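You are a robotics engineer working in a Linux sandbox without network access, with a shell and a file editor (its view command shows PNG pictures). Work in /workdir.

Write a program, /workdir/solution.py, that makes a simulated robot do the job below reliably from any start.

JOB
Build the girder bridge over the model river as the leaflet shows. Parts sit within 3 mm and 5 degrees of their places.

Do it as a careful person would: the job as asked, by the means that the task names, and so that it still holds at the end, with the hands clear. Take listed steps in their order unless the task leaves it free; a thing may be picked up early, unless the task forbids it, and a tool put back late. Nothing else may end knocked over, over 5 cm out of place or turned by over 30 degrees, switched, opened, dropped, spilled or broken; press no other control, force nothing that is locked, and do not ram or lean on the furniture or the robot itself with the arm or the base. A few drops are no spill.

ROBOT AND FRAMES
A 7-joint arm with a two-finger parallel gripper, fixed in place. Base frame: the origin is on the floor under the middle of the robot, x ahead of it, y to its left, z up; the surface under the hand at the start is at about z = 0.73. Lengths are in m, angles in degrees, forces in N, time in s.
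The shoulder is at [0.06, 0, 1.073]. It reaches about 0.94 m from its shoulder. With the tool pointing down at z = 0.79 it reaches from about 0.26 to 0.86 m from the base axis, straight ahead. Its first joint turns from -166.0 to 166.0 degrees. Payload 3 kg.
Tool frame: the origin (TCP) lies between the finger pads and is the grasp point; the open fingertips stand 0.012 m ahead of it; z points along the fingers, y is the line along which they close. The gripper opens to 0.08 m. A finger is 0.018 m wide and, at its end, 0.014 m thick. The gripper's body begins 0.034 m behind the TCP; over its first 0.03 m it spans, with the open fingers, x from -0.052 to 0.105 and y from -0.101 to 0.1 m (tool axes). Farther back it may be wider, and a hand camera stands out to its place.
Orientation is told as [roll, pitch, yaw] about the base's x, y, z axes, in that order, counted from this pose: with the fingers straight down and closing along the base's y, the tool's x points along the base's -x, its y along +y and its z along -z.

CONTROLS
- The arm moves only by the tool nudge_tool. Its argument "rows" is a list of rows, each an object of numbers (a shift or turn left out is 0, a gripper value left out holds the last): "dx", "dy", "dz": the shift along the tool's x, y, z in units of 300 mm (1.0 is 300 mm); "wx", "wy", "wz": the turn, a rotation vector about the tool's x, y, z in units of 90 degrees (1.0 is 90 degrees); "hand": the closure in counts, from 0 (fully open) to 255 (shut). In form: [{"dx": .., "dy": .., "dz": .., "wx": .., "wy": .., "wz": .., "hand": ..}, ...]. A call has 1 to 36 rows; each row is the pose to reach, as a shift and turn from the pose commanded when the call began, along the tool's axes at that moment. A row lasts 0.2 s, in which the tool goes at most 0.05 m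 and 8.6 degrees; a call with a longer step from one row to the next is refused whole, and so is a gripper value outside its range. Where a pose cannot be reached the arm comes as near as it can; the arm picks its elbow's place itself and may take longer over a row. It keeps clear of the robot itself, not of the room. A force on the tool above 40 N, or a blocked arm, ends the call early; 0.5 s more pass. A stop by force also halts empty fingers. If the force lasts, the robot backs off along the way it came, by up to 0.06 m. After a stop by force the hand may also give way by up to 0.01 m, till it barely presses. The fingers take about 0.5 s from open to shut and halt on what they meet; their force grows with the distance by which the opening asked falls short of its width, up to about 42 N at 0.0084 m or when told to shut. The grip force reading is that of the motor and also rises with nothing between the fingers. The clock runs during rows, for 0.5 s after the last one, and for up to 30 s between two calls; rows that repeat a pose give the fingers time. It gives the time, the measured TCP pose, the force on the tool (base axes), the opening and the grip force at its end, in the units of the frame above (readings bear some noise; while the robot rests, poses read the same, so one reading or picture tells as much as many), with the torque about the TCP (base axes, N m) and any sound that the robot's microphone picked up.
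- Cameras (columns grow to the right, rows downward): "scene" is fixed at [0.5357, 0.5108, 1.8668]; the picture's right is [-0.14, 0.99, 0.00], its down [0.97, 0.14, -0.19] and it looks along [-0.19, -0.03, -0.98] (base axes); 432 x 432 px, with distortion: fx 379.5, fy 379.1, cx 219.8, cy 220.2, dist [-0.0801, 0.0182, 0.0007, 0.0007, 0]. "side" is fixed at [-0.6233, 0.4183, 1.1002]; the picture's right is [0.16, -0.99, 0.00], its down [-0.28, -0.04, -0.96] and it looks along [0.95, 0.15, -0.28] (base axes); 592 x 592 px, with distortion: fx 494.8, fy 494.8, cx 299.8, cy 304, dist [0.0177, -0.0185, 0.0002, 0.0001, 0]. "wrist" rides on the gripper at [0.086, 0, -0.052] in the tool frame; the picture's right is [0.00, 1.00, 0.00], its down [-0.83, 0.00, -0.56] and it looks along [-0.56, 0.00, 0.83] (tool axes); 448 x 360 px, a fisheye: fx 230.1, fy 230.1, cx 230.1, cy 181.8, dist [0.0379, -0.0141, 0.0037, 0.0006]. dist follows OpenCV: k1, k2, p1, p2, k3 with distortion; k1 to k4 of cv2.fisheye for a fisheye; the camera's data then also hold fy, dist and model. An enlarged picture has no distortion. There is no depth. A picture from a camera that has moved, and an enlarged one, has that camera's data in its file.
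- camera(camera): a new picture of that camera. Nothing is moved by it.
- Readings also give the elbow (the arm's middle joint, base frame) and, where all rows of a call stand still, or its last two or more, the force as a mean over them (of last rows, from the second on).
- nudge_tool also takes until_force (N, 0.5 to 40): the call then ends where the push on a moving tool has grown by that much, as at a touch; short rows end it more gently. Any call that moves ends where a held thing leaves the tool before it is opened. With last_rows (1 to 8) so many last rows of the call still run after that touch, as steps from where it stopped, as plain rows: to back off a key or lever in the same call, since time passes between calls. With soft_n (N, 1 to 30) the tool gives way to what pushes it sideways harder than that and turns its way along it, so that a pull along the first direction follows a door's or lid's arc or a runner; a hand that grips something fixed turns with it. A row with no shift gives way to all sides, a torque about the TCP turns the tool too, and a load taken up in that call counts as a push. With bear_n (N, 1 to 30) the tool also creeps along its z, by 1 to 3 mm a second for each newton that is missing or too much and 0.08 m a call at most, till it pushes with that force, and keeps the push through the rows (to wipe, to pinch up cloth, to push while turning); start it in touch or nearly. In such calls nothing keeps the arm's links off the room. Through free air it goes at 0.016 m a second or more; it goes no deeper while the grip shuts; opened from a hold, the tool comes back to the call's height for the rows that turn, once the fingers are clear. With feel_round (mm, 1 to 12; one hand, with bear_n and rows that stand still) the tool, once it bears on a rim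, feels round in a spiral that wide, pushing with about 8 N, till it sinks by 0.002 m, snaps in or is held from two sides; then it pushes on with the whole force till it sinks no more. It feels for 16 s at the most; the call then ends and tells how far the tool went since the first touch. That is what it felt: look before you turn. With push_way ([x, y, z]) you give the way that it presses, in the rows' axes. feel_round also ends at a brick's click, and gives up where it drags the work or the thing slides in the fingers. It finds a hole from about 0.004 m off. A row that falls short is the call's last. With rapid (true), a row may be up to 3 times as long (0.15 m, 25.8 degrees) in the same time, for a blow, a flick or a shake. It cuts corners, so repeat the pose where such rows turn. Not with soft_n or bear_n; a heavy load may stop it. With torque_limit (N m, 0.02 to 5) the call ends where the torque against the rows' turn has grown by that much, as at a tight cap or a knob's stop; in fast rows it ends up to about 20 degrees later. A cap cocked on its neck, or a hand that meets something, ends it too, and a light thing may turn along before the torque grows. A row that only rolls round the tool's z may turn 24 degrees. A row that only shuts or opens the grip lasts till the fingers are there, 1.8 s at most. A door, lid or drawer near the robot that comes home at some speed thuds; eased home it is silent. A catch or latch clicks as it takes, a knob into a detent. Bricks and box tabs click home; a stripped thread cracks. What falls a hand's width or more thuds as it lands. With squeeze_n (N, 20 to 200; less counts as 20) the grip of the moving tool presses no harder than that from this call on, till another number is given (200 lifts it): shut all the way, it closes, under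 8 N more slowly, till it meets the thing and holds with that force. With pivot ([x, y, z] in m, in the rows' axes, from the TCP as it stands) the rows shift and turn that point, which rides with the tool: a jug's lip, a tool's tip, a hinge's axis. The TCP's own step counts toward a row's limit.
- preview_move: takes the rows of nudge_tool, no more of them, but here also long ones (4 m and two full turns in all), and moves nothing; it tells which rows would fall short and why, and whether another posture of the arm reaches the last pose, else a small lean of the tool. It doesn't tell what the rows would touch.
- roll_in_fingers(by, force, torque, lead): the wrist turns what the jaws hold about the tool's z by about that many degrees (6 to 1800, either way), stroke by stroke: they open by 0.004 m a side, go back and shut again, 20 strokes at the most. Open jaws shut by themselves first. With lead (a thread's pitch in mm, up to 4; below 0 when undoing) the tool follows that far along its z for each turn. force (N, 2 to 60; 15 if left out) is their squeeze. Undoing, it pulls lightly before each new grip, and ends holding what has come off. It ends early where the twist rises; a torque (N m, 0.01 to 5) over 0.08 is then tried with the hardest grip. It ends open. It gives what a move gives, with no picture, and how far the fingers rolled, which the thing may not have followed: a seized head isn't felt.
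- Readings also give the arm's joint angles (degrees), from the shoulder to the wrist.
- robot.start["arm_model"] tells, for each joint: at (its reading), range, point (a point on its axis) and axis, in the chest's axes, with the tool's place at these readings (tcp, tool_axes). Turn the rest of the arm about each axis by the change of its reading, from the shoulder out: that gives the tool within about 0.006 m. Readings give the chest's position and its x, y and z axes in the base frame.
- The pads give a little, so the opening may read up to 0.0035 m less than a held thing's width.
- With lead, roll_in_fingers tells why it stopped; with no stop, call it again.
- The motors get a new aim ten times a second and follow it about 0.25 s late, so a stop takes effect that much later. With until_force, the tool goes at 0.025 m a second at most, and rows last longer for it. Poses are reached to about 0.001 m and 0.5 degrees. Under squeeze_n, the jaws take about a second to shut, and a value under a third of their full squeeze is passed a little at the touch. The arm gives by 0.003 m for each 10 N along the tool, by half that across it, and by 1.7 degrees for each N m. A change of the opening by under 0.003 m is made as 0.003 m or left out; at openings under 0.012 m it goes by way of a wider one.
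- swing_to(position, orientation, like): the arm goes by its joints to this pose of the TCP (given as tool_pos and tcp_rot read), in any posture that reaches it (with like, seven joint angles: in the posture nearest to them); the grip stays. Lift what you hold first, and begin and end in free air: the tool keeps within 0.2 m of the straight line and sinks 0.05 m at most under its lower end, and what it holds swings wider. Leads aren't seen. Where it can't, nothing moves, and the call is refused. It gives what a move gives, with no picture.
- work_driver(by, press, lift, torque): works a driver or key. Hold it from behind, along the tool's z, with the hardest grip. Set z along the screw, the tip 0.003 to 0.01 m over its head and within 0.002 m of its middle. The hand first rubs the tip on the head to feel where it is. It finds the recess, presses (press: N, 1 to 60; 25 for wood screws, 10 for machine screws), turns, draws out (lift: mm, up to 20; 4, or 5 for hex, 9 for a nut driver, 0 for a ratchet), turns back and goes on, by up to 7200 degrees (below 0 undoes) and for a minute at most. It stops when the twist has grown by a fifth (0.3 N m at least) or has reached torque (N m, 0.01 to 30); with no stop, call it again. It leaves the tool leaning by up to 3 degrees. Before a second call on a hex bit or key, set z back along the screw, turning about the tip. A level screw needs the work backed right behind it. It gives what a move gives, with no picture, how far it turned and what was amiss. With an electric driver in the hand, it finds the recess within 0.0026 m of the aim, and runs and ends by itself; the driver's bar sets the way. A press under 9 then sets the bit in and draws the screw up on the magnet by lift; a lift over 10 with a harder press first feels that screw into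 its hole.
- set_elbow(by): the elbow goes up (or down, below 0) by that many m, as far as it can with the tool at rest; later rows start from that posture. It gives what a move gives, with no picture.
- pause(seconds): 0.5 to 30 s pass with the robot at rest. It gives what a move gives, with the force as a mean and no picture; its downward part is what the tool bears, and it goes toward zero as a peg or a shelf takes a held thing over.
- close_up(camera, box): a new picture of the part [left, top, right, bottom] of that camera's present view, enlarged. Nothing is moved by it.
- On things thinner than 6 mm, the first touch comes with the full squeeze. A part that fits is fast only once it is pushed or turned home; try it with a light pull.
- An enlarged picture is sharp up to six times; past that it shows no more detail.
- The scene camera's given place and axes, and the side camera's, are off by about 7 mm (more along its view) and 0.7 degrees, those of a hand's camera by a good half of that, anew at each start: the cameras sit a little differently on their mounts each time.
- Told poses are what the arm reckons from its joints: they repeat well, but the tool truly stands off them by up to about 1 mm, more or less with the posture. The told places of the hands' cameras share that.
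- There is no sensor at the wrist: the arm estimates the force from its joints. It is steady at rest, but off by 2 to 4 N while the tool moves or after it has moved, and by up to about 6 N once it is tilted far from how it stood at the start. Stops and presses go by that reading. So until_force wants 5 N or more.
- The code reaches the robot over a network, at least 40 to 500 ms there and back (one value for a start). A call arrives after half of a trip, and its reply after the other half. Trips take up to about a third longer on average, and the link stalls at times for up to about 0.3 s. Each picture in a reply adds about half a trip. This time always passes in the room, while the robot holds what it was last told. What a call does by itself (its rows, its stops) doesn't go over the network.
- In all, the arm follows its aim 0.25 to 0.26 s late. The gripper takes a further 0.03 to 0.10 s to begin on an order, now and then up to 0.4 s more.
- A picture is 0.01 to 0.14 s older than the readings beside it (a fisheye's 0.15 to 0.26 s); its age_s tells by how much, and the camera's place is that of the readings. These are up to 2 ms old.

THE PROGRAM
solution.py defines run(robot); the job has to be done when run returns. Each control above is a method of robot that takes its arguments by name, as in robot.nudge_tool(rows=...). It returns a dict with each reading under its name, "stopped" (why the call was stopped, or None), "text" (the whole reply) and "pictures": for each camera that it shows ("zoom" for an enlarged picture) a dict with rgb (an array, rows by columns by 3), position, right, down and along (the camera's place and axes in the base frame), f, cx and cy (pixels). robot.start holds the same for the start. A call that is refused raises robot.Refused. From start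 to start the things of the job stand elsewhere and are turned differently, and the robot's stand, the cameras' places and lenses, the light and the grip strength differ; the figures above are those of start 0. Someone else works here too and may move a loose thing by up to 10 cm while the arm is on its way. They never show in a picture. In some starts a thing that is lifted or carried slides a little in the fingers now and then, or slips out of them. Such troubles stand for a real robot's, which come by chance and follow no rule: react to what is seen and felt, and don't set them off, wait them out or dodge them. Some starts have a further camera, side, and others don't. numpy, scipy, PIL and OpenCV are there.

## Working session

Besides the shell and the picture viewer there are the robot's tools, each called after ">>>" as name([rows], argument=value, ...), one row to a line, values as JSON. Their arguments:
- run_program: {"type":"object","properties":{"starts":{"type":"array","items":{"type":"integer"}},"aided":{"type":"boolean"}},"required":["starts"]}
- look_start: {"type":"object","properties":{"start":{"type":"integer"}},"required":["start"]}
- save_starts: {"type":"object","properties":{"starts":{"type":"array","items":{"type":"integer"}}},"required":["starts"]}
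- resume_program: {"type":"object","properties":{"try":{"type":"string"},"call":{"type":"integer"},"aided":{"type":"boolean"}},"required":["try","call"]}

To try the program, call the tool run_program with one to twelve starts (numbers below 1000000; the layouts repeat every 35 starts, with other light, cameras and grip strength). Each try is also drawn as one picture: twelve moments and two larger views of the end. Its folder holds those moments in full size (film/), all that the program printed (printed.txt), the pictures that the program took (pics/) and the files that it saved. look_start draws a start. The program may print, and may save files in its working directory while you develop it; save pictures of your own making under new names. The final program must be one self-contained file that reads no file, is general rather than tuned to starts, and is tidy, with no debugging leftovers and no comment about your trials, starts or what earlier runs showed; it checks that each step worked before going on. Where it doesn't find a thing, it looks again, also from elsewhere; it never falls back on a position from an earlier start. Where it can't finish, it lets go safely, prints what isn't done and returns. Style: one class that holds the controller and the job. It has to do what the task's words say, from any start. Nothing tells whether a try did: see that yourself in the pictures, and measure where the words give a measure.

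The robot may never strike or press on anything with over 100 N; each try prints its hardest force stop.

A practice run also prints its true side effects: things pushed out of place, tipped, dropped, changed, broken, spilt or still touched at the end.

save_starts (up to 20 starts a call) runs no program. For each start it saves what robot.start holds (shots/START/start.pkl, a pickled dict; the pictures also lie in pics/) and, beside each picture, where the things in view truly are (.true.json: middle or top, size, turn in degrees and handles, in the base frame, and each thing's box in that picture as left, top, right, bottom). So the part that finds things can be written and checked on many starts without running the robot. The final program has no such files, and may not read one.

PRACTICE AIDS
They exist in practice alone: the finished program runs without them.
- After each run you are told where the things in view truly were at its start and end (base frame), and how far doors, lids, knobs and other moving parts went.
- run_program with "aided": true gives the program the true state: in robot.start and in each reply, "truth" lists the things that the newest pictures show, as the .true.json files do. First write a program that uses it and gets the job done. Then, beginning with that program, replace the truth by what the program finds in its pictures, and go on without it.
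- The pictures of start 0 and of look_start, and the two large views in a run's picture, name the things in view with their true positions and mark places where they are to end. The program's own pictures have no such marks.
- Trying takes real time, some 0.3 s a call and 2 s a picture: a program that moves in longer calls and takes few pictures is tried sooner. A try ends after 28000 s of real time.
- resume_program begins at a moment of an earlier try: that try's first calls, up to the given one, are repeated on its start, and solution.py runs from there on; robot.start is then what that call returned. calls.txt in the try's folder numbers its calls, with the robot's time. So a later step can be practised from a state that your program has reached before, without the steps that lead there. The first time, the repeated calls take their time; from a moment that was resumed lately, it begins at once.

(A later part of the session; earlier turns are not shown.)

```bash
cd /workdir && sed -n 1,340p src/e_main.py
```

```text
# ---------------------------------------------------------------- the job

def across(x, z):
    return shift(x, 0, z) @ turn(Z, 90)


# The leaflet's steps: each part with its place on the base and the depth to which it engages.
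STEPS = [Record(shape=shape, place=place, depth=depth) for shape, places, depth in (
    (PIER, [across(x, 15) for x in (-85, 85)], 9),
    (CAP, [across(x, 61) for x in (-85, 85)], 9),
    (GIRDER, [shift(0, y, 65) for y in (-30, 30)], 13),
    (BEAM, [across(x, 90) for x in (-96, 96, -32, 32)], 13),
    (TRACK, [shift(0, 0, 99)], 11),
    (RAILING, [shift(0, y, 100) for y in (-45, 45)], 10)) for place in places]
KINDS = (PIER, CAP, GIRDER, BEAM, TRACK, RAILING)
HALF_TURNS = (np.eye(4), turn(Z, 180))
HOLDERS = {GIRDER.name: shift(0, 116, 8), RAILING.name: shift(0, 74, 9)}

# Parts of the wrist camera's view.
WIDE, MIDDLE, NEAR = [30, 10, 430, 300], [110, 10, 350, 250], [70, 10, 390, 290]
# Doubts: shifts along and turns about three axes.
ON_TABLE = (20, 20, 0.5, 0.1, 0.1, 10)
LYING = (10, 10, 3, 4, 4, 10)
UNMOVED = (1.5, 1.5, 1, 0.7, 0.7, 0.7)
IN_FINGERS = (4, 0.5, 2, 0.4, 3, 0.4)

SAFE_LEVEL = TABLE + 75
TOPS = TABLE + np.array([0.4, 8.4, 15.4])
TOUCH = 7.0
MOST_TROUBLES = 14

# Ways for a part to lie: its roll, its pitch and the height of its lowest point over the table.
EVERYDAY_RESTS = [(0, 0, 6), (90, 0, 4), (12, 0, 1), (0, 12, 1)]
FALLEN_RESTS = [*product(range(0, 181, 30), (0, 15, -15, 40, -40), (2, 15)), (0, 90, 6), (0, 70, 4), (90, 70, 4)]
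PERCHED_RESTS = [*product(range(0, 181, 45), (0, 15, -15), range(30, 121, 15)),
                 *product(range(0, 181, 45), (35, -35, 60, -60), (15, 35, 60))]


def board_under(girder):
    """The board that holds a girder along its far side."""
    options = [levelled(girder) @ half @ shift(y=-116) for half in HALF_TURNS]
    return min(options, key=lambda pose: np.linalg.norm(pose[:3, 3] - SHOULDER))


def settled(shape, pose):
    """The pose of a part made level on the top that it seems to rest on, or None if it doesn't."""
    up = np.round(pose[2, :3])
    height = apply(pose, shape.middle)[2] - abs(up) @ (shape.high - shape.middle)
    level = min(TOPS, key=lambda top: abs(top - height))
    if abs(level - height) > 3.5 or unit(up) @ pose[2, :3] < np.cos(np.radians(3.5)) or abs(up).sum() != 1:
        return None
    middle = frame(apply(pose, shape.middle))
    return middle @ shift(z=level - height) @ turn(np.degrees(np.cross(pose[:3, :3] @ up, Z))) @ inv(middle) @ pose


def squared(pose, grasp):
    """A part's pose in the tool's frame once the jaws have squared and centred it."""
    pose = turn(np.degrees(np.cross(pose[:3, :3] @ np.round(grasp[:3, 1]), Y))) @ pose
    return shift(y=-apply(pose, grasp[:3, 3])[1]) @ pose


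class BridgeBuilder:
    """Moves the arm, keeps track of where everything is, and builds the bridge."""

    def __init__(self, robot):
        self.robot = robot
        self.offset = np.eye(4)
        self.note(robot.start)
        self.camera_on_hand = inv(self.tool) @ camera_of(robot.start['pictures']['wrist'])
        self.mount = np.eye(4)
        self.base = None
        self.boards, self.room_things = [], [(TABLE_TOP, shift(z=TABLE))]
        self.loose, self.built, self.pending = [], [], list(STEPS)
        self.held = None
        self.focus = self.tool
        self.failed_grasps = []

    # ------------------------------------------------------------ what is known

    def note(self, reply):
        axes = Rotation.from_euler('xyz', reply['tcp_rot'], degrees=True).as_matrix() @ TOOL_DOWN
        self.tool = frame(np.multiply(reply['tool_pos'], 1000), axes) @ self.offset
        self.opening = reply['width'] * 1000
        self.swivel = abs(reply['joint angles'][2])
        return reply

    def bridge(self):
        if self.base is None:
            return []
        return [(BASE, self.base)] + [(step.shape, self.base @ step.place) for step in self.built]

    def fixtures(self):
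        return self.bridge() + [(BOARD, pose) for pose in self.boards]

    def things(self, but=None):
        """Everything on the table, as (shape, pose) pairs."""
        return self.fixtures() + [(part.shape, part.pose) for part in without(self.loose, but)]

    def obstacles(self, but=None):
        return boxes_of(self.things(but) + self.room_things)

    def missing(self, shape, score=0.0):
        """How many parts of a kind are still needed, and not found with at least this score."""
        return (sum(step.shape is shape for step in self.pending)
                - sum(part.shape is shape and part.score >= score for part in self.loose))

    def missing_kinds(self):
        return [shape for shape in KINDS if self.missing(shape, 0.48) > 0]

    def load(self, tool):
        return [(self.held.shape, tool @ self.held.pose)] if self.held else []

    # ------------------------------------------------------------ moving

    def follow(self, poses, opening=None, **options):
        """Moves the tool through the poses; gives the reason if it was stopped."""
        stopped = None
        while poses and not stopped:
            rows, poses = rows_of(self.tool, poses[:24]), poses[24:]
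            if opening is not None:
                rows[0]['hand'] = float(np.clip(255 * (1 - opening / 80), 0, 255))
            stopped = self.note(self.robot.nudge_tool(rows=rows, **options))['stopped']
            if poses and np.any(np.greater(gap(self.tool, poses[0]), (49, 8.5))):
                poses = blend(self.tool, poses[0]) + poses[1:]
        if self.held and (self.opening < 2.5 or 'left the tool' in (stopped or '')):
            name, self.held, self.focus = self.held.shape.name, None, self.tool
            raise RuntimeError(f'the {name} has slipped from the fingers')
        return stopped

    def go(self, poses, opening=None):
        """A move through free air, which has to arrive."""
        stopped = self.follow(poses + poses[-1:], opening)
        if self.swivel > 30 and not stopped:
            self.note(self.robot.set_elbow(by=0.1))
        if not stopped and 3 < gap(self.tool, poses[-1])[0] < 30:
            stopped = self.follow(blend(self.tool, poses[-1], 15, 4) + poses[-1:])
        distance, angle = gap(self.tool, poses[-1])
        if stopped or distance > 5 or angle > 3:
            raise RuntimeError(stopped or 'the arm fell short of its aim')

    def feel_to(self, tool):
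        """A slow move that ends at a touch; gives the height that was left to go."""
        self.follow(blend(self.tool, tool, 10, 2), until_force=TOUCH)
        return self.tool[2, 3] - tool[2, 3]

    def lowest(self, tool):
        """The height of the lowest point of the hand and of what it holds."""
        centres, axes, halves = boxes_of([(make_hand(self.opening), tool)] + self.load(tool))
        return (centres[:, 2] - (abs(axes[:, 2]) * halves).sum(1)).min()

    def above(self, tool, level=SAFE_LEVEL):
        """The tool pose raised until nothing of the hand or its load is below the level."""
        return raised(tool, max(level - self.lowest(tool), 0))

    def headroom(self, tool, hand, obstacles):
        """How much the tool has to be raised to pass over the things, and what room it lacks even then."""
        margin = 12 + self.held.shape.high[0] / 10 if self.held else 0
        least = max((TABLE + 22 + margin if self.held else SAFE_LEVEL) - self.lowest(tool), 0)
        options = []
        for height in least + np.arange(0, 260, 8):
            pose = raised(tool, height)
            spare = room(hand, [pose], obstacles) - (8 if self.held else 15)
            if self.held:
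                spare = min(spare, clearance(boxes_of(self.load(pose)), obstacles).min() - margin)
            options.append((height, max(-spare, 0)))
            if spare >= 0:
                break
        return min(options, key=lambda option: option[0] / 40 + option[1])

    def travel(self, goal, opening=None):
        """Goes to a pose, or as little above it as the things allow, on a low way that clears them."""
        obstacles, hand = self.obstacles(), make_hand(round(max(self.opening, opening or 0)))
        routes = []
        for late in (0, 1, -1):
            poses = [self.tool] + blend(self.tool, goal, 32, 7.5, late)
            heights, lacks = np.array([self.headroom(pose, hand, obstacles) for pose in poses]).T
            routes.append((lacks.max() + lacks.mean(), poses, heights))
            if lacks.max() < 2:
                break
        _, poses, heights = min(routes, key=lambda route: route[0])
        rank = np.arange(len(poses))
        ramps = heights - 25 * np.maximum(abs(rank - rank[:, None]) - 1, 0)
        corners = [raised(pose, height) for pose, height in zip(poses, ramps.max(1))]
        corners = [self.tool, corners[0], *corners, raised(goal, heights[-1])]
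        self.go([pose for start, end in zip(corners, corners[1:]) for pose in blend(start, end)], opening)

    def reachable(self, tools):
        """Asks the arm whether it could pass through these poses in turn."""
        poses = [pose for start, end in zip([self.tool] + tools, tools) for pose in blend(start, end, 400, 60)]
        return not self.robot.preview_move(rows=rows_of(self.tool, poses)).get('would fall short')

    # ------------------------------------------------------------ looking

    def photograph(self, box):
        view = make_view(self.robot.close_up(camera='wrist', box=box)['pictures']['zoom'], self.mount)
        reading, self.tool = self.tool @ inv(self.offset), view.told @ inv(self.camera_on_hand)
        self.offset = inv(reading) @ self.tool
        view.hand = [(make_hand(self.opening, with_camera=False), self.tool)]
        return view

    def look(self, target, distance, twist=0, lean=0, apart=0):
        """Pictures a point from above: by choice with this twist and lean, and this far from the last viewpoint."""
        obstacles, options = self.obstacles(), []
        for turned, leaned in product((0, 30, -30, 60, -60, 100, -100, 140, -140, 180), (0, 12, -12, 24, -24, 36, 48)):
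            axes = tool_at(np.r_[target, twist + turned, 0, 21 - lean - leaned, 0])[:3, :3]
            tool = frame(target - axes @ (CAMERA + distance * unit(np.array([-0.385, 0, 1]))), axes)
            cramped = max(20 - room(make_hand(80), [tool], obstacles), 0) + max(SAFE_LEVEL - self.lowest(tool), 0)
            alike = max(apart - np.linalg.norm(apply(tool, CAMERA) - apply(self.tool, CAMERA)), 0)
            options.append((strain(tool) + cramped + alike / 15 + abs(turned) / 100 + abs(leaned) / 12, tool))
        for cost, tool in sorted(options, key=lambda option: option[0])[:8]:
            if cost < 25 and self.reachable([tool]):
                self.travel(tool, 80)
                return self.photograph(MIDDLE)
        raise RuntimeError('the camera cannot be brought to look there')

    def look_twice(self, point, distance=400):
        target = np.r_[point[:2], TABLE]
        return [self.look(target, distance, lean=22), self.look(target, distance, apart=0.35 * distance)]

    def look_aside(self, tool, opening=None):
        """A close picture from beside a pose, which shows the flank of a part that is in line with it."""
        obstacles, sides = self.obstacles(), [self.above(tool @ shift(y=side)) for side in (40, -40)]
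        self.travel(min(sides, key=lambda pose: strain(pose) - room(make_hand(80), [pose], obstacles) / 10), opening)
        return self.photograph(NEAR)

    def overlook(self, point, farthest):
        """A wide picture from high up, taken on the way from the shoulder to a point."""
        toward = (point - SHOULDER) * (1, 1, 0)
        spot = SHOULDER + unit(toward) * min(max(np.linalg.norm(toward) - 20, 400), farthest)
        self.travel(self.above(tool_at(np.r_[spot, 0, 0, 8, 0]), TABLE + 330), 80)
        return self.photograph(WIDE)

    def glances(self, view):
        """A picture, and then as many more to the left and the right as are asked for."""
        ahead = self.tool[:3, 3] - SHOULDER
        yield view
        for angle in (0, 30, -30, 60, -60):
            yield self.overlook(SHOULDER + apply(turn(Z, angle), ahead), 450)

    def find_base(self, first):
        for view in self.glances(first):
            for found in detect([view], BASE, [shift(z=TABLE)], self.tool[:3, 3], 700, 5, doubt=(20, 20, 8, 1, 1, 10)):
                if found.score > (0.2 if self.built else 0.4):
                    halves = [levelled(found.pose) @ half for half in HALF_TURNS]
                    return min(halves, key=lambda pose: gap(pose, self.tool if self.base is None else self.base)[1])
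        raise RuntimeError('the base is nowhere to be seen')

    def find_leaflet(self, view):
        """The leaflet, which leans away from the robot, or None."""
        for found in detect([view], LEAFLET, [shift(z=TABLE) @ LEAFLET_LEAN], self.tool[:3, 3], 800, 8,
                            doubt=(30, 30, 15, 0.5, 0.5, 10)):
            if found.score > 0.3 and found.pose[:2, 1] @ (found.pose[:3, 3] - SHOULDER)[:2] > 0:
                return levelled(found.pose) @ LEAFLET_LEAN
        return None

    def find_boards(self, first):
        """Finds the two boards by the girders that stand along their far sides."""
        for view in self.glances(first):
            for girder in detect([view], GIRDER, [shift(z=TABLE + 8)], self.base[:3, 3], 600, 4, 6, LYING):
                board = board_under(girder.pose)
                if girder.score > 0.15 and all(gap(board, pose)[0] > 250 for pose in self.boards + [self.base]):
                    self.boards.append(board)
            if len(self.boards) >= 2:
                break
        self.boards = sorted(self.boards[:2], key=lambda pose: -heading(pose[:3, 3] - SHOULDER))

    def survey(self):
        """Finds the base, the leaflet, the boards, the wall and the parts."""
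        size = len(self.robot.start['pictures']['scene']['rgb'])
        scene = make_view(self.robot.close_up(camera='scene', box=[0, 0, size, size])['pictures']['zoom'])
        leaflet = self.find_leaflet(scene)
        self.base = self.find_base(scene)
        overview = self.overlook(self.base[:3, 3], 600)
        self.base = self.find_base(overview)
        leaflet = self.find_leaflet(overview) if leaflet is None else leaflet
        if leaflet is not None:
            self.room_things.append((LEAFLET, fit(LEAFLET, leaflet, [overview], (15, 15, 1, 0.5, 0.5, 1.5), 15).pose))
        self.calibrate(overview)
        self.find_boards(overview)
        surveyed = [self.survey_board(index) for index in range(len(self.boards))]
        kinds = self.missing_kinds()
        for views, centre in surveyed:
            self.take_stock(views, centre, 260, kinds, EVERYDAY_RESTS)

    def calibrate(self, overview):
        """Learns how the camera truly sits on the hand, from views of the base with the wrist turned."""
        views = [overview]
        for twist, lean in ((50, 15), (-45, -10), (-135, 20)):
            views.append(self.look(apply(self.base, BASE.middle), 250, twist, lean))
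            for view in views:
                view.camera = view.told @ self.mount
            result = fit(BASE, levelled(self.base), views, ON_TABLE, 8, mount_doubt=(4, 4, 6, 0.5, 0.5, 0.5))
            self.base, self.mount = result.pose, result.mount
        if result.match < 0.3:
            raise RuntimeError('the base looks different from view to view')

    def survey_board(self, index):
        """Measures a board, what stands in its holders and the wall beside it; gives the pictures and their centre."""
        board = self.boards[index]
        centre = apply(board, np.array([0, -30, 0]))
        views = self.look_twice(centre)
        for girder in detect(views, GIRDER, [shift(z=TABLE + 8)], apply(board, 116 * Y), 50, count=1)[:1]:
            board = board_under(girder.pose)
        board = self.boards[index] = fit(BOARD, board, views, (1, 1, 0.3, 0.1, 0.1, 0.3), 1.5).pose
        wall = find_wall(self.photograph(WIDE), board, np.sign(board[:3, 0] @ (board[:3, 3] - self.base[:3, 3])))
        if wall is not None:
            self.room_things.append((WALL, wall))
        self.take_stock(views, centre, 260)
        return views, centre

    def take_stock(self, views, centre, reach, kinds=(), rests=()):
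        """Brings the list of loose parts up to date with pictures of the things around a centre."""
        fixtures, found = self.fixtures(), []
        for part in self.loose:
            again = recognise(views, part.shape, part.pose, UNMOVED, 1.5, fixtures)
            found.append(again if np.linalg.norm(part.pose[:2, 3] - centre[:2]) < reach and again.count > 60 else part)
        for shape, board in product((GIRDER, RAILING), self.boards):
            part = recognise(views, shape, board @ HOLDERS[shape.name], UNMOVED, 1.5, fixtures)
            if part.score > 0.2 and part.count > 150:
                part.score += 0.3
                found.append(part)
        for shape in kinds:
            poses = [resting(shape, roll, pitch, TABLE + height) for roll, pitch, height in rests]
            found += detect(views, shape, poses, centre, reach, others=fixtures)
        if kinds and self.pending:
            step = self.pending[0]
            found += [recognise(views, step.shape, self.base @ step.place @ shift(x, 0, 3), LYING, 3, fixtures)
                      for x in (0, 9, -9)]
        self.loose = []
        for part in sorted(found, key=lambda part: -part.score):
            contact = clearance(boxes_of([(part.shape, part.pose)]), self.obstacles()).min()
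            sunk = part.shape.name in HOLDERS and any(gap(part.pose, board @ HOLDERS[part.shape.name])[0] < 8
                                                      for board in self.boards)
            if part.score > 0.22 and self.missing(part.shape) > 0 and (sunk or -4.5 < contact < 5) and all(
                    gap(part.pose, other.pose)[0] > 8 for other in self.loose if other.shape is part.shape):
                self.loose.append(part)

    def search(self, shape):
        """Looks for a part that is missing: where the hand last worked, then all over the table."""
        toward = self.base[:3, 3] - SHOULDER
```

```bash
cd /workdir && sed -n 340,700p src/e_main.py
```

```text
        toward = self.base[:3, 3] - SHOULDER
        spots = [pose[:3, 3] for pose in [self.focus, *self.boards, self.base]]
        for spot in spots + [SHOULDER + apply(turn(Z, angle), toward) for angle in (25, -25, 55, -55)]:
            self.rescan(spot, 200)
            if any(part.shape is shape for part in self.loose):
                return
        raise RuntimeError(f'no {shape.name} is to be seen')

    def rescan(self, spot, reach):
        """Looks again at the things around a spot, where parts may have come to lie in any way."""
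        views = self.look_twice(spot, 340)
        at_bridge = np.linalg.norm(spot[:2] - self.base[:2, 3]) < 240
        if at_bridge:
            self.inspect(views)
        self.take_stock(views, spot, reach)
        for rests in (EVERYDAY_RESTS, FALLEN_RESTS, PERCHED_RESTS)[:3 if at_bridge else 2]:
            self.take_stock(views, spot, reach, self.missing_kinds(), rests)

    def check_base(self, views):
        """Measures where the base stands, by all that is built on it."""
        whole = assembly([(BASE, np.eye(4))] + [(step.shape, step.place) for step in self.built])
        result = fit(whole, levelled(self.base), views, ON_TABLE, 1.5, others=self.load(self.tool))
        if result.match > 0.3:
            self.base = result.pose
        return result.match > 0.3

    def sits_right(self, step, views):
        """Whether the pictures show a part in the place of this step; None if they don't show the place."""
        expected = self.base @ step.place
        others = [thing for thing in self.bridge() if gap(thing[1], expected)[0] > 1]
        starts = [expected @ shift(x) for x in (0, 6, -6, 12, -12)]
        result = best_fit(step.shape, starts, views, (2, 2, 2, 0.5, 2, 2), expected, others)
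        distance, angle = gap(result.pose, expected)
        if result.count < 60:
            return None
        colour = max(colour_match(view, step.shape, result.pose, others) for view in views)
        return bool(distance < 3 and angle < 2.5 and result.match > (0.3 if colour > 0.3 else 0.5))

    def inspect(self, views):
        """Checks the base and the uppermost parts; those that don't sit right are to be built in again."""
        if not self.check_base(views):
            self.base = self.find_base(self.overlook(self.base[:3, 3], 600))
            self.check_base(views)
        last = self.built[-1].shape if self.built else None
        for step in self.built[::-1]:
            if step.shape is last and self.sits_right(step, views) is False:
                self.built, self.pending = without(self.built, step), [step] + self.pending
        if self.pending and self.sits_right(self.pending[0], views):
            self.built.append(self.pending.pop(0))

    # ------------------------------------------------------------ planning

    def plans(self, part, goals, options, extras=0):
        """Grasps, out of these options, that take a part from where it lies to one of the goals; the best first."""
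        if not goals or not options:
            return []
        around, elsewhere = self.obstacles(), self.obstacles(part)
        grasp_costs, widths, poses = options
        picks, drops = part.pose @ poses, np.array(goals)[:, None] @ poses
        turning = abs(twist_of(picks) - twist_of(self.tool)) + abs(twist_of(picks) - twist_of(drops))
        tried = sum(abs(picks - tool)[:, :3].dot([40, 40, 40, 1]).sum(1) < 20 for tool in self.failed_grasps)
        costs = grasp_costs + 3 * tried + strain(picks) + strain(drops) + turning / 600 + np.reshape(extras, (-1, 1))
        slack = shift(z=1.3 if part.shape is TRACK else 0)

        @cache
        def fingers_room(k):
            return max((min(room(make_hand(widths[k] + 2 * side), [picks[k], raised(picks[k], 40)], around), 0) - loss,
                        widths[k] + 2 * side) for side, loss in ((7, 0), (3.5, 0.3)) if widths[k] + 2 * side <= 80)

        plans, limit, tries = [], 25, 0
        for index in np.argsort(costs, axis=None):
            goal, k = divmod(index, len(poses))
            if costs[goal, k] > limit or tries > 800:
                break
            spare, opening = fingers_room(k)
            if spare > -3:
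                drop, tries = slack @ drops[goal, k], tries + 1
                tight = min(room(make_hand(widths[k] + 6), [drop, raised(drop, 40)], elsewhere), 0)
                if tight > -3:
                    plans.append(Record(cost=costs[goal, k] - spare - tight, part=part, goal=goals[goal], step=None,
                                        rough=False, grasp=poses[k], width=widths[k], opening=opening))
                    limit = min(limit, plans[-1].cost + 0.7)
        return sorted(plans, key=lambda plan: plan.cost)

    def berths(self, part, attitudes):
        """Free places on the boards where a part can be put down with one of these rolls and pitches."""
        shape, obstacles, places = part.shape, self.obstacles(part), []
        if shape.name in HOLDERS and attitudes == [(0, 0)]:
            poses = [board @ HOLDERS[shape.name] @ half for board in self.boards for half in HALF_TURNS]
            return [pose for pose in poses if all(gap(pose, other.pose)[0] > 20 for other in self.loose)]
        post = make_solid([block(25, 25, (11, 100))])
        spots = [board @ shift(x, y) for board in self.boards for x in (-70, 0, 70) for y in (-100, -50, 0)]
        spots.sort(key=lambda spot: gap(spot, part.pose)[0] / 20 + np.linalg.norm(spot[:3, 3] - SHOULDER) / 10
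                   - clearance(boxes_of([(post, spot)]), obstacles, 80).min())
        for attitude in attitudes:
            rest = resting(shape, *attitude, 8.4)
            poses = [spot @ turn(Z, angle) @ rest for spot in spots for angle in range(0, 360, 45)]
            places += [pose for pose in poses
                       if clearance(boxes_of([(shape, shift(z=12) @ pose)]), obstacles).min() > 11][:16]
        return places

    def plans_by_berth(self, part, goals, roll):
        """Grasps that put a part down where it can be taken to a goal: upright, or on its end if it has fallen."""
        berths = self.berths(part, [(0, 90), (0, -90)] if roll else [(0, 0)])
        lying, upright, onward = part.pose, grasps(part.shape, 0), []
        for part.pose in berths:
            onward.append(min((plan.cost for plan in self.plans(part, goals, upright)), default=np.inf))
        part.pose = lying
        return self.plans(part, berths, grasps(part.shape, roll), np.add(onward, 3))

    def plans_to_clear(self, part):
        """Grasps that merely take a part to a free place, as it lies."""
        roll, plans = roll_of(part.pose), []
        berths = self.berths(part, [(roll, 0)])
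        for angle in range(int(round(roll / 15)) * 15 - 30, int(round(roll / 15)) * 15 + 31, 15):
            plans += self.plans(part, berths, grasps(part.shape, angle), 10 + abs(angle - roll) / 15)
        for plan in plans:
            plan.rough = True
        return plans

    def plan_for(self, part, step):
        """The next transfer of a part on its way into the bridge, or None."""
        goals = [self.base @ step.place @ half for half in HALF_TURNS]
        roll = 0 if abs(part.pose[2, 0]) > 0.9 else 90 * round(roll_of(part.pose) / 90)
        plans = [] if roll else self.plans(part, goals, grasps(part.shape, 0))
        for plan in plans:
            plan.step = step
        if all(plan.cost > 8 for plan in plans):
            plans += self.plans_by_berth(part, goals, roll)
        if all(plan.cost > 18 for plan in plans):
            plans += self.plans_to_clear(part)
        for plan in sorted(plans, key=lambda plan: plan.cost + 8 * plan.rough)[:10]:
            pick, drop = part.pose @ plan.grasp, plan.goal @ plan.grasp
            if self.reachable([raised(pick, 80), pick, raised(pick, 100), raised(drop, 50), drop]):
                return plan
        return None

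    # ------------------------------------------------------------ handling

    def locate(self, part, views):
        """Corrects a loose part's pose from close pictures; tells whether it is still there."""
        shape, others = part.shape, self.things(part)
        steps = [(0, 0), (0, 3), (0, -3)] + [(x, 0) for x in (4.5, -4.5, 9, -9, 18, -18)]
        best = best_fit(shape, [part.pose @ shift(*step) for step in steps], views, LYING, others=others)
        colour = max(colour_match(view, shape, best.pose, others) for view in views)
        if best.count < 40 or best.match < (0.35 if colour > 0.3 else 0.55):
            return False
        part.pose, level = best.pose, settled(shape, best.pose)
        if level is not None:
            result = fit(shape, level, views, (5, 5, 0.3, 0.1, 0.1, 5), 1.5, others=others)
            if result.merit > best.merit - 0.03:
                part.pose = result.pose
        return True

    def approach(self, step):
        """Brings the open hand over a part for this step; gives the plan for it."""
        parts = sorted((part for part in self.loose if part.shape is step.shape),
                       key=lambda part: gap(part.pose, self.base @ step.place)[0] / 2000 - part.pose[2, 2])
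        for part in parts:
            self.focus = part.pose
            for _ in range(4):
                plan, expected = self.plan_for(part, step), part.pose
                if plan is None:
                    break
                views = [self.look_aside(expected @ plan.grasp, plan.opening)]
                self.travel(self.above(expected @ plan.grasp))
                if not self.locate(part, views + [self.photograph(NEAR)]):
                    self.failed_grasps.append(expected @ plan.grasp)
                    raise RuntimeError(f'the {part.shape.name} is not where it was')
                if max(gap(expected, part.pose)) < 4:
                    return plan
        raise RuntimeError(f'there is no way to grip the {step.shape.name}')

    def pick(self, plan):
        part = plan.part
        tool = part.pose @ plan.grasp
        self.go(blend(self.tool, raised(tool, self.tool[2, 3] - tool[2, 3])))
        self.failed_grasps.append(tool)
        if self.feel_to(tool) > 2.5:
            raise RuntimeError(f'the fingers met something beside the {part.shape.name}')
        self.follow([self.tool] * 2, 0, squeeze_n=40)
        if self.opening < 2.5 or not (plan.rough or -4 < self.opening - plan.width < 2.5):
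            raise RuntimeError(f'the fingers did not close on the {part.shape.name}')
        self.failed_grasps.pop()
        self.loose, pose = without(self.loose, part), inv(self.tool) @ part.pose
        self.held = Record(shape=part.shape, pose=pose if plan.rough else squared(pose, plan.grasp), rough=plan.rough,
                           grip=plan.grasp[:3, 3], origin=part.pose)
        self.go(blend(self.tool, raised(self.tool, 22), 8))

    def check_hold(self, view):
        """Measures how the held part sits in the fingers, where it may have slid; tells whether it could."""
        held = self.held
        for slides in (product((0, 5, -5, 10, -10), (0, 4), (0, 5, -5)),
                       product((0, 6, -6, 12, -12, 18, -18), (0, 5), (0, 7, -7, 14, -14, 21, -21))):
            starts = [self.tool @ shift(x, 0, z) @ turn(Y, pitch) @ held.pose for x, z, pitch in slides]
            best = best_fit(held.shape, starts, [view], IN_FINGERS, self.tool)
            if best.match > 0.55 and best.merit > 0.48:
                break
        if best.match < 0.35:
            return False
        # The jaws centre what they hold, which shows where their middle truly is.
        aside = shift(y=apply(inv(self.tool) @ best.pose, held.grip)[1] * (abs(held.pose[1, 1]) > 0.99))
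        self.tool, self.offset = self.tool @ aside, self.offset @ aside
        self.camera_on_hand = inv(aside) @ self.camera_on_hand
        held.pose = inv(self.tool) @ best.pose
        return True

    def let_go(self):
        play, self.held = 16 if self.held.rough else 6.5, None
        self.follow([self.tool] * 2, self.opening + play)
        self.go(blend(self.tool, raised(self.tool, 25), 12) + [raised(self.tool, 50)])

    def build_in(self, step, goal):
        """Lowers the held part into its place, lets go, and checks that it sits right."""
        place, self.focus = inv(self.base) @ goal, goal

        def aim(height):
            return shift(z=height) @ self.base @ place @ inv(self.held.pose)

        def measure():
            view = self.photograph(NEAR)
            if not self.check_hold(view):
                raise RuntimeError(f'the {step.shape.name} cannot be made out in the fingers')
            return self.check_base([view])

        def seated(left):
            if left < 1.5:
                return True
            measure()
            distance, angle = gap(self.tool @ self.held.pose, self.base @ place)
            return distance < 3.6 and angle < 1.5

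        self.travel(aim(step.depth + 10))
        if not measure():
            raise RuntimeError('the base is not where it was')
        for _ in range(4):
            for _ in range(3):
                self.feel_to(aim(step.depth + 4))
                measure()
                distance, angle = gap(self.tool, aim(step.depth + 4))
                if distance < 1.5 and angle < 0.7:
                    break
            self.follow([aim(step.depth + 2)] * 2)
            if seated(self.feel_to(aim(0.6))):
                break
            self.go(blend(self.tool, shift(z=step.depth + 2) @ self.tool, 8))
        else:
            raise RuntimeError(f'the {step.shape.name} does not go home')
        self.let_go()
        self.built.append(self.pending.pop(0))
        if not self.sits_right(step, [self.photograph(NEAR), self.look_aside(self.tool)]):
            raise RuntimeError(f'the {step.shape.name} does not seem to sit right')

    def set_down(self, goal):
        """Puts the held part down on a board: by sight as far as it shows, then by touch."""
        self.focus = goal
        self.travel(goal @ inv(self.held.pose))
        seen = not self.held.rough and self.check_hold(self.photograph(NEAR))
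        tool = goal @ inv(self.held.pose)
        self.feel_to(shift(z=18) @ tool)
        self.feel_to(shift(z=-2 if seen else -12) @ tool)
        self.loose.append(Record(shape=self.held.shape, pose=self.tool @ self.held.pose, score=0.5))
        self.let_go()
        return seen

    def free_hand(self):
        """Puts down what the hand holds, opens it and takes it up, clear of everything."""
        if self.held:
            self.follow(blend(self.tool, raised(self.tool, 15), 8))
            part = Record(shape=self.held.shape, pose=self.tool @ self.held.pose)
            berths = self.berths(part, [(90 * round(roll_of(part.pose) / 90), 0)])
            plans = self.plans(part, berths, [np.zeros(1), [self.opening], inv(self.held.pose)[None]])
            self.set_down(plans[0].goal if plans else self.held.origin)
        elif self.opening > 2.5:
            self.follow([self.tool] * 2, self.opening + 7)
        self.follow(blend(self.tool, self.above(self.tool, TABLE + 170), 20))
        if strain(self.tool) > 1:
            self.follow(blend(self.tool, frame(0.2 * (SHOULDER - self.tool[:3, 3])) @ self.tool))

    def recover(self):
        """After a mishap: frees the hand and looks at the place where it happened."""
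        spot, holding = self.focus[:3, 3], self.held is not None
        self.free_hand()
        if holding:
            self.rescan(self.focus[:3, 3], 200)
        self.rescan(spot, 200)

    def advance(self):
        """Takes the next part one transfer nearer to its place."""
        step = self.pending[0]
        if not any(part.shape is step.shape for part in self.loose):
            return self.search(step.shape)
        plan = self.approach(step)
        self.pick(plan)
        if plan.step:
            self.build_in(step, plan.goal)
        elif not self.set_down(plan.goal):
            self.rescan(plan.goal[:3, 3], 200)
        if not self.pending:
            self.inspect(self.look_twice(self.base[:3, 3], 340))

    def build(self):
        action, troubles = self.advance, 0
        for _ in range(6 * len(STEPS)):
            try:
                action()
                action = self.advance
            except (RuntimeError, self.robot.Refused) as trouble:
                action, troubles = self.recover, troubles + 1
                print(f'Trouble: {trouble}.')
            if troubles > MOST_TROUBLES or (not self.pending and action == self.advance):
                break

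    def run(self):
        for stage in (lambda: (self.survey(), self.build()), self.free_hand):
            try:
                stage()
            except (RuntimeError, self.robot.Refused) as trouble:
                print(f'Stopped: {trouble}.')
        print('Not built in: ' + ', '.join(step.shape.name for step in self.pending) if self.pending
              else 'The bridge is built.')


def run(robot):
    BridgeBuilder(robot).run()
```

```bash
cd /workdir && cat dev/mk.sh dev/footer.py dev/drops.py dev/sum.py dev/L.sh dev/ed.py; cat dev/offline.py; ls runs | tail -20; free -m; df -h /workdir | tail -1
```

```text
#!/bin/bash
# mk.sh [final|extra-file]
cd /workdir
if [ "$1" = final ]; then cat src/*.py > solution.py; else cat src/*.py dev/footer.py $1 > solution.py; fi
python -m py_compile solution.py && wc -l solution.py


# ======== development logging ========
import pickle as _pk, time as _tm, sys as _sys, traceback as _tb
np.set_printoptions(suppress=True, linewidth=200, formatter={'float': lambda v: f'{v:.1f}'.replace('-0.0', '0.0').removesuffix('.0')})
_LOG = open('log.txt', 'w', buffering=1); _PICS = []; _FITS = []; _T0 = _tm.time()
def _say(*a): print(f'[{_tm.time()-_T0:5.0f}]', *a, file=_LOG)
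_mv = make_view
def make_view(picture, *a):
    v = _mv(picture, *a); v.id = len(_PICS) - 1; return v
def _ps(p):
    e = Rotation.from_matrix(p[:3, :3]).as_euler('xyz', degrees=True); return f'{p[:3,3].round(1)}{e.round(1)}'
class _Proxy:
    def __init__(s, r): s._r = r; s.start = r.start; s.Refused = r.Refused; s.n = 0; s.b = None
    def __getattr__(s, name):
        f = getattr(s._r, name)
        def call(**kw):
            r = f(**kw); s.n += 1
            if name == 'close_up':
                b = s.b
                _PICS.append(dict(pic=dict(r['pictures']['zoom'], rgb=cv2.imencode('.png', r['pictures']['zoom']['rgb'])[1]), call=s.n, truth=r.get('truth'), tool=camera_of(r['pictures']['zoom']) @ inv(b.camera_on_hand), width=b.opening, mount=b.mount.copy(), where=_sys._getframe(2).f_code.co_name, t=_tm.time()-_T0))
                _say(f'  #{s.n} pic {len(_PICS)-1} creep', step_of(inv(b.tool) @ _PICS[-1]['tool']) if kw['camera'] == 'wrist' else '')
            elif name == 'preview_move':
                if r.get('would fall short'): _say(f'  #{s.n} preview', r['text'][:300].replace('\n', ' '))
            else:
                M = frame(np.multiply(r['tool_pos'], 1000), Rotation.from_euler('xyz', r['tcp_rot'], degrees=True).as_matrix() @ TOOL_DOWN)
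                if 'rows' not in kw: s.C = M
                else: s.C = s.C @ pose_of(np.array([kw['rows'][-1].get(k, 0) for k in ('dx', 'dy', 'dz', 'wx', 'wy', 'wz')]) * ([300] * 3 + [90] * 3))
                e = step_of(inv(s.C) @ M)
                if r['stopped']: s.C = M
                _say(f"  #{s.n} {name[:5]} {len(kw.get('rows', []))} {[k[:5] for k in kw if k != 'rows']} t={r['t']}", M[:3, 3].round(1), r['tcp_rot'], 'e', e.round(1), 'F', np.round(r['wrist_force']), 'w', round(r['width'] * 1000, 1), 'q3', round(r['joint angles'][2]), (r['stopped'] or '')[:70])
            return r
        return call
def _state(b):
    return dict(base=None if b.base is None else b.base.copy(), boards=[p.copy() for p in b.boards], loose=[(p.shape.name, p.pose.copy()) for p in b.loose], built=[(s.shape.name, s.place) for s in b.built],
                held=b.held and (b.held.shape.name, b.held.pose.copy()), tool=b.tool.copy(), mount=b.mount.copy(), room=[(getattr(s, 'name', 'wall'), p) for s, p in b.room_things[1:]])
_fit = fit
def fit(shape, pose, views, *a, **k):
    r = _fit(shape, pose, views, *a, **k)
    _FITS.append((views[-1].id, shape.name, r.pose, r.match, r.count, r.merit, pose)); return r
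_BEST = [None]; _bf = best_fit
def best_fit(shape, starts, *a, **k):
    r = _bf(shape, starts, *a, **k); _BEST[0] = (0, shape.name, r.pose, r.match, r.count, r.merit, starts[0]); return r
def _wrap(name):
    f = getattr(BridgeBuilder, name)
    def g(b, *a, **k):
        before = [(p.shape.name, p.pose) for p in b.loose]; n = len(_FITS); held = b.held and b.held.pose.copy(); base = None if b.base is None else b.base.copy()
        if name in ('search', 'set_down', 'recover', 'rescan'): _say('==', name, len(b.built))
        if name == 'advance': _say('== complete', b.pending[0].shape.name, len(b.built))
        try:
            r = f(b, *a, **k)
        except Exception as e:
            if not getattr(e, 'seen', 0): e.seen = 1; _say('!!', name, e, [round(float(x[3]), 2) for x in _FITS[n:]][:8])
            raise
        finally:
            if _PICS and name in ('locate', 'check_base', 'check_hold', 'sits_right', 'survey_board', 'calibrate', 'take_stock'): _PICS[-1]['state'] = _state(b)
        F = _FITS[n:]
        if name == 'advance': _FITS.clear()
        pass; best = _BEST[0] if F else None
        if name == 'check_hold': _say('  hold', step_of(b.held.pose @ inv(held)), f'm={best[3]:.2f}/{best[5]:.2f} n={best[4]}')
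        if name == 'check_base': _say('  base', step_of(inv(base) @ b.base), f'm={F[-1][3]:.2f}')
        if name in ('locate', 'sits_right') and best: _say(' ', name, best[1], r, step_of(inv(best[6]) @ best[2]), _ps(best[2]), f'm={best[3]:.2f}/{best[5]:.2f} n={best[4]}')
        if name == 'plan_for' and r: _say('  plan', f'{r.cost:.2f}', 'grasp', _ps(r.grasp), 'open', r.opening, 'direct' if r.step else 'clear' if r.rough else 'berth')
        if name == 'calibrate': _say('  mount', step_of(b.mount), _ps(b.base), f'm={F[-1][3]:.2f}')
        if name in ('survey', 'rescan'):
            for p in b.loose:
                if name == 'survey' or not any(n == p.shape.name and gap(q, p.pose)[0] < 4 for n, q in before): _say('  loose', p.shape.name, _ps(p.pose), round(getattr(p, 'score', 0), 2))
            if name == 'rescan':
                for t in _PICS[-1]['truth'] or []:
                    key = t['name'].split()[-1]
                    if key in ('pier', 'cap', 'girder', 'beam', 'railing', 'deck') and not any(np.linalg.norm(apply(q, s.middle) - np.multiply(t['centre'], 1000)) < 5 for s, q in b.things()): _say('  ?? UNKNOWN', key, t['centre'], t['yaw'], t['tilt'])
            for s, p in (b.room_things[1:] + [(BOARD, p) for p in b.boards]) * (name == 'survey'): _say('  fixed', getattr(s, 'name', 'wall'), _ps(p))
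        return r
    setattr(BridgeBuilder, name, g)
for _n in ('advance', 'search', 'rescan', 'set_down', 'recover', 'check_hold', 'check_base', 'locate', 'sits_right', 'plan_for', 'calibrate', 'survey', 'survey_board', 'take_stock', 'approach', 'pick', 'build_in', 'go'): _wrap(_n)
def run(robot):
    p = _Proxy(robot); b = p.b = BridgeBuilder(p); p.C = b.tool.copy()
    try:
        _DEV(b) if '_DEV' in globals() else b.run()
    except Exception:
        _say(_tb.format_exc()); print(_tb.format_exc()[-600:])
    finally:
        _pk.dump((_PICS, []), open('log.pkl', 'wb')); _say('end')

# ======== practice: deliberate drops ========
_rng = np.random.default_rng(int(1e4 * abs(_tm.time() % 10)))
_DROPPED = set(); _P = 0.45
_go = BridgeBuilder.go
def _drop_go(b, poses, opening=None):
    names = [_sys._getframe(k).f_code.co_name for k in range(1, 5)]
    n = len(b.built)
    if b.held and 'travel' in names and 'build_in' in names and n not in _DROPPED:
        _DROPPED.add(n)
        if _rng.random() < _P * (1.6 if b.held.shape.name in HOLDERS else 1):
            k = int(_rng.integers(1, len(poses) + 1)); name = b.held.shape.name
            pre = poses[:max(k - 6, 0)]
            if pre: b.follow(pre)
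            seq = poses[len(pre):k + 2]; rows = rows_of(b.tool, seq); rows[max(len(rows) - 3, 0)]['hand'] = 255 * (1 - (b.opening + 10) / 80)
            b.held = None; b.note(b.robot.nudge_tool(rows=rows)); b.focus = b.tool
            _say('** DROP', name, k, len(poses)); raise RuntimeError(f'drop {name}')
    return _go(b, poses, opening)
BridgeBuilder.go = _drop_go
import sys,glob,re
for d in sorted(glob.glob(f'/workdir/runs/{sys.argv[1]}*'),key=lambda d:int(d.split('start')[-1])):
    L=open(d+'/log.txt').read().split('\n'); cur=''
    print('##',d.split('/')[-1],'layout',int(d.split('start')[-1])%35,L[-2][:8], open(d+'/printed.txt').read().strip().split('\n')[-1][:70])
    n=0
    for i,l in enumerate(L):
        if '== complete' in l: cur=l.split('complete ')[1]
        if '!!' in l or 'Error' in l:
            n+=1
            if n<=int(sys.argv[2] if sys.argv[2:] else 4): print(f'   {i+1} [{cur}]',re.sub(r'np.float64|; the commanded.*one','',l[8:])[:150])
    if n>4: print('   ...',n)
#!/bin/bash
# L.sh run from,to : compact log
sed -n "$2p" runs/$1/log.txt | sed 's/ creep.*//; s/ e \[[^]]*\]//; s/ q3 [-0-9]*//; s/the force on the tool c.*/touch/' | cut -c9-170 | awk '/ pic /{printf "<%s>",$3; next} {print}'
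def sub(f,a,b):
    f='/workdir/'+(f if '/' in f else 'src/'+{'a':'a_head','b':'b_shapes','c':'c_vision','d':'d_plan','e':'e_main'}[f]+'.py'); s=open(f).read(); assert s.count(a)==1,(f,s.count(a),a); open(f,'w').write(s.replace(a,b))
def span(f,a,b,new):
    f='/workdir/'+(f if '/' in f else 'src/'+{'a':'a_head','b':'b_shapes','c':'c_vision','d':'d_plan','e':'e_main'}[f]+'.py'); s=open(f).read(); i=s.index(a); j=s.index(b,i+1) if b else len(s); open(f,'w').write(s[:i]+new+s[j:])
import sys; sys.path.insert(0,'/workdir/dev')
from vis import *; from truth import truth
G=load(); globals().update({k:v for k,v in G.items() if not k.startswith('__')})
NAMES={'stone pier':(PIER,90),'pier cap':(CAP,90),'cross beam':(BEAM,90),'plate girder':(GIRDER,0),'bridge railing':(RAILING,0),'track deck':(TRACK,0),'river base':(BASE,0)}
def true_pose(t):
    """approximate: tilt direction unknown"""
    sh,dy=NAMES[t['name']]; c=np.array(t['centre'])*1000
    up=Y if t['tilt']>60 else Z
    p=shift(*c[:2])@turn(Z,t['yaw']+dy)@resting(sh,90*up[1],0,0)
    p[2,3]+=c[2]-apply(p,sh.middle)[2]
    return sh,p
class Fake:
    Refused=ValueError
    def __init__(s,i): s.start=pickle.load(open(f'/workdir/shots/{i}/start.pkl','rb'))
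def world(i):
    b=BridgeBuilder(Fake(i)); T=truth(i); b.reachable=lambda tools:True
    for t in T:
        if t['name']=='river base': b.base=levelled(true_pose(t)[1])
        elif t['name'] in NAMES:
            sh,p=true_pose(t); b.loose.append(Record(shape=sh,pose=p,tilt=t['tilt'],score=.7))
            if sh is GIRDER: b.boards.append(board_under(p))
        elif 'leaflet' in t['name']:
            b.room_things.append((LEAFLET,shift(*np.array(t['centre'])*1000)@turn(Z,t['yaw'])@shift(0,-96.5,-133)@LEAFLET_LEAN))
    r=min(b.boards,key=lambda p:heading(p[:3,3]-SHOULDER))
    s=np.sign(r[:3,0]@(r[:3,3]-b.base[:3,3]))
    b.room_things.append((WALL,r@turn(Z,-90*s)@shift(0,270,0)))
    return b
def ps(p):
    return f'{p[:3,3].round(1)}{Rotation.from_matrix(p[:3,:3]).as_euler("xyz",degrees=True).round(0)}'
SH={s.name:s for s in (BASE,PIER,CAP,GIRDER,BEAM,TRACK,RAILING,BOARD,LEAFLET)}; SH['wall']=WALL
def logs(run): return pickle.load(open(f'/workdir/runs/{run}/log.pkl','rb'))
def restore(st):
    b=BridgeBuilder(Fake(0)); b.reachable=lambda t:True; b.base=st['base']; b.boards=st['boards']; b.tool=st['tool']; b.mount=st['mount']
    b.loose=[Record(shape=SH[n],pose=p,score=.5) for n,p in st['loose']]; b.built=[s for s in STEPS if any(n==s.shape.name and np.allclose(p,s.place) for n,p in st['built'])]
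    b.pending=[s for s in STEPS if not any(s is t for t in b.built)]
    b.room_things+=[(SH[n],p) for n,p in st['room']]
    if st['held']: b.held=Record(shape=SH[st['held'][0]],pose=st['held'][1])
    return b
def view_of(P):
    pic=P['pic'] if P['pic']['rgb'].ndim==3 else dict(P['pic'],rgb=cv2.imdecode(P['pic']['rgb'],1))
    v=make_view(pic,P['mount']); v.hand=[(make_hand(P['width'],False),P['tool'])] if P['call']>1 else []; return v
def show(run,ids,out='/workdir/tmp/a.png',cols=3,scale=1,fits=False,bare=False):
    ims=[]
    for r,i in ([(run,i) for i in ids] if run else ids):
        P,F=logs(r); v=view_of(P[i]); st=next((P[k]['state'] for k in list(range(i,len(P)))+list(range(i,0,-1)) if 'state' in P[k])); b=restore(st)
        T=[t for t in b.things() if t[0] is not BOARD]+(b.load(P[i]['tool']) if b.held else [])
        if fits: T=[(SH[f[1]],f[2],f'{f[3]:.2f}',(0,0,255)) for f in F if f[0]==i and f[1] in SH]
        im=draw(G,v,[] if bare else T,scale,others=[] if fits else T); cv2.putText(im,f'{r} {i} {P[i]["where"]}',(3,12),0,.4,(0,255,255)); ims.append(im)
    tile(ims,cols,out)
if __name__=='__main__':
  for i in map(int,sys.argv[1:]) if sys.argv[1:] else range(35):
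    b=world(i); out=[]; t0=time.time()
    for step in STEPS:
        for n in range(4):
            c=[p for p in b.loose if p.shape is step.shape]
            if not c: out.append('none'); b.built.append(step); break
            part=max(c,key=lambda part: part.pose[2, 2] - gap(part.pose, b.base @ step.place)[0] / 2000)
            plan=b.plan_for(part,step)
            if not plan: out.append(f'FAIL:{step.shape.name}'); b.loose=[p for p in b.loose if p is not part]; b.built.append(step); break
            b.tool=plan.goal@plan.grasp
            pitch=np.degrees(np.arccos(-b.tool[2,2]))
            out.append(f'{step.shape.name[:2]}{"" if plan.step else "S"}:{plan.cost:.1f}'+(f'/p{pitch:.0f}' if pitch>1 else ''))
            if plan.step: b.loose=[p for p in b.loose if p is not part]; b.built.append(step); break
            part.pose=plan.goal
    print(i,' '.join(out),f'{time.time()-t0:.0f}s',flush=True)
013_start11
013_start12
013_start13
013_start2
013_start4
013_start5
013_start7
013_start9
014_start101
014_start72
014_start73
014_start74
014_start77
014_start78
014_start79
014_start80
014_start81
014_start82
014_start84
014_start91
               total        used        free      shared  buff/cache   available
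Mem:            3984         328        3416          13         462        3656
Swap:              0           0           0
/dev/vda        252G  2.8G   79G   4% /
```

```bash
cd /workdir && dev/mk.sh
```

```text
1412 solution.py
```

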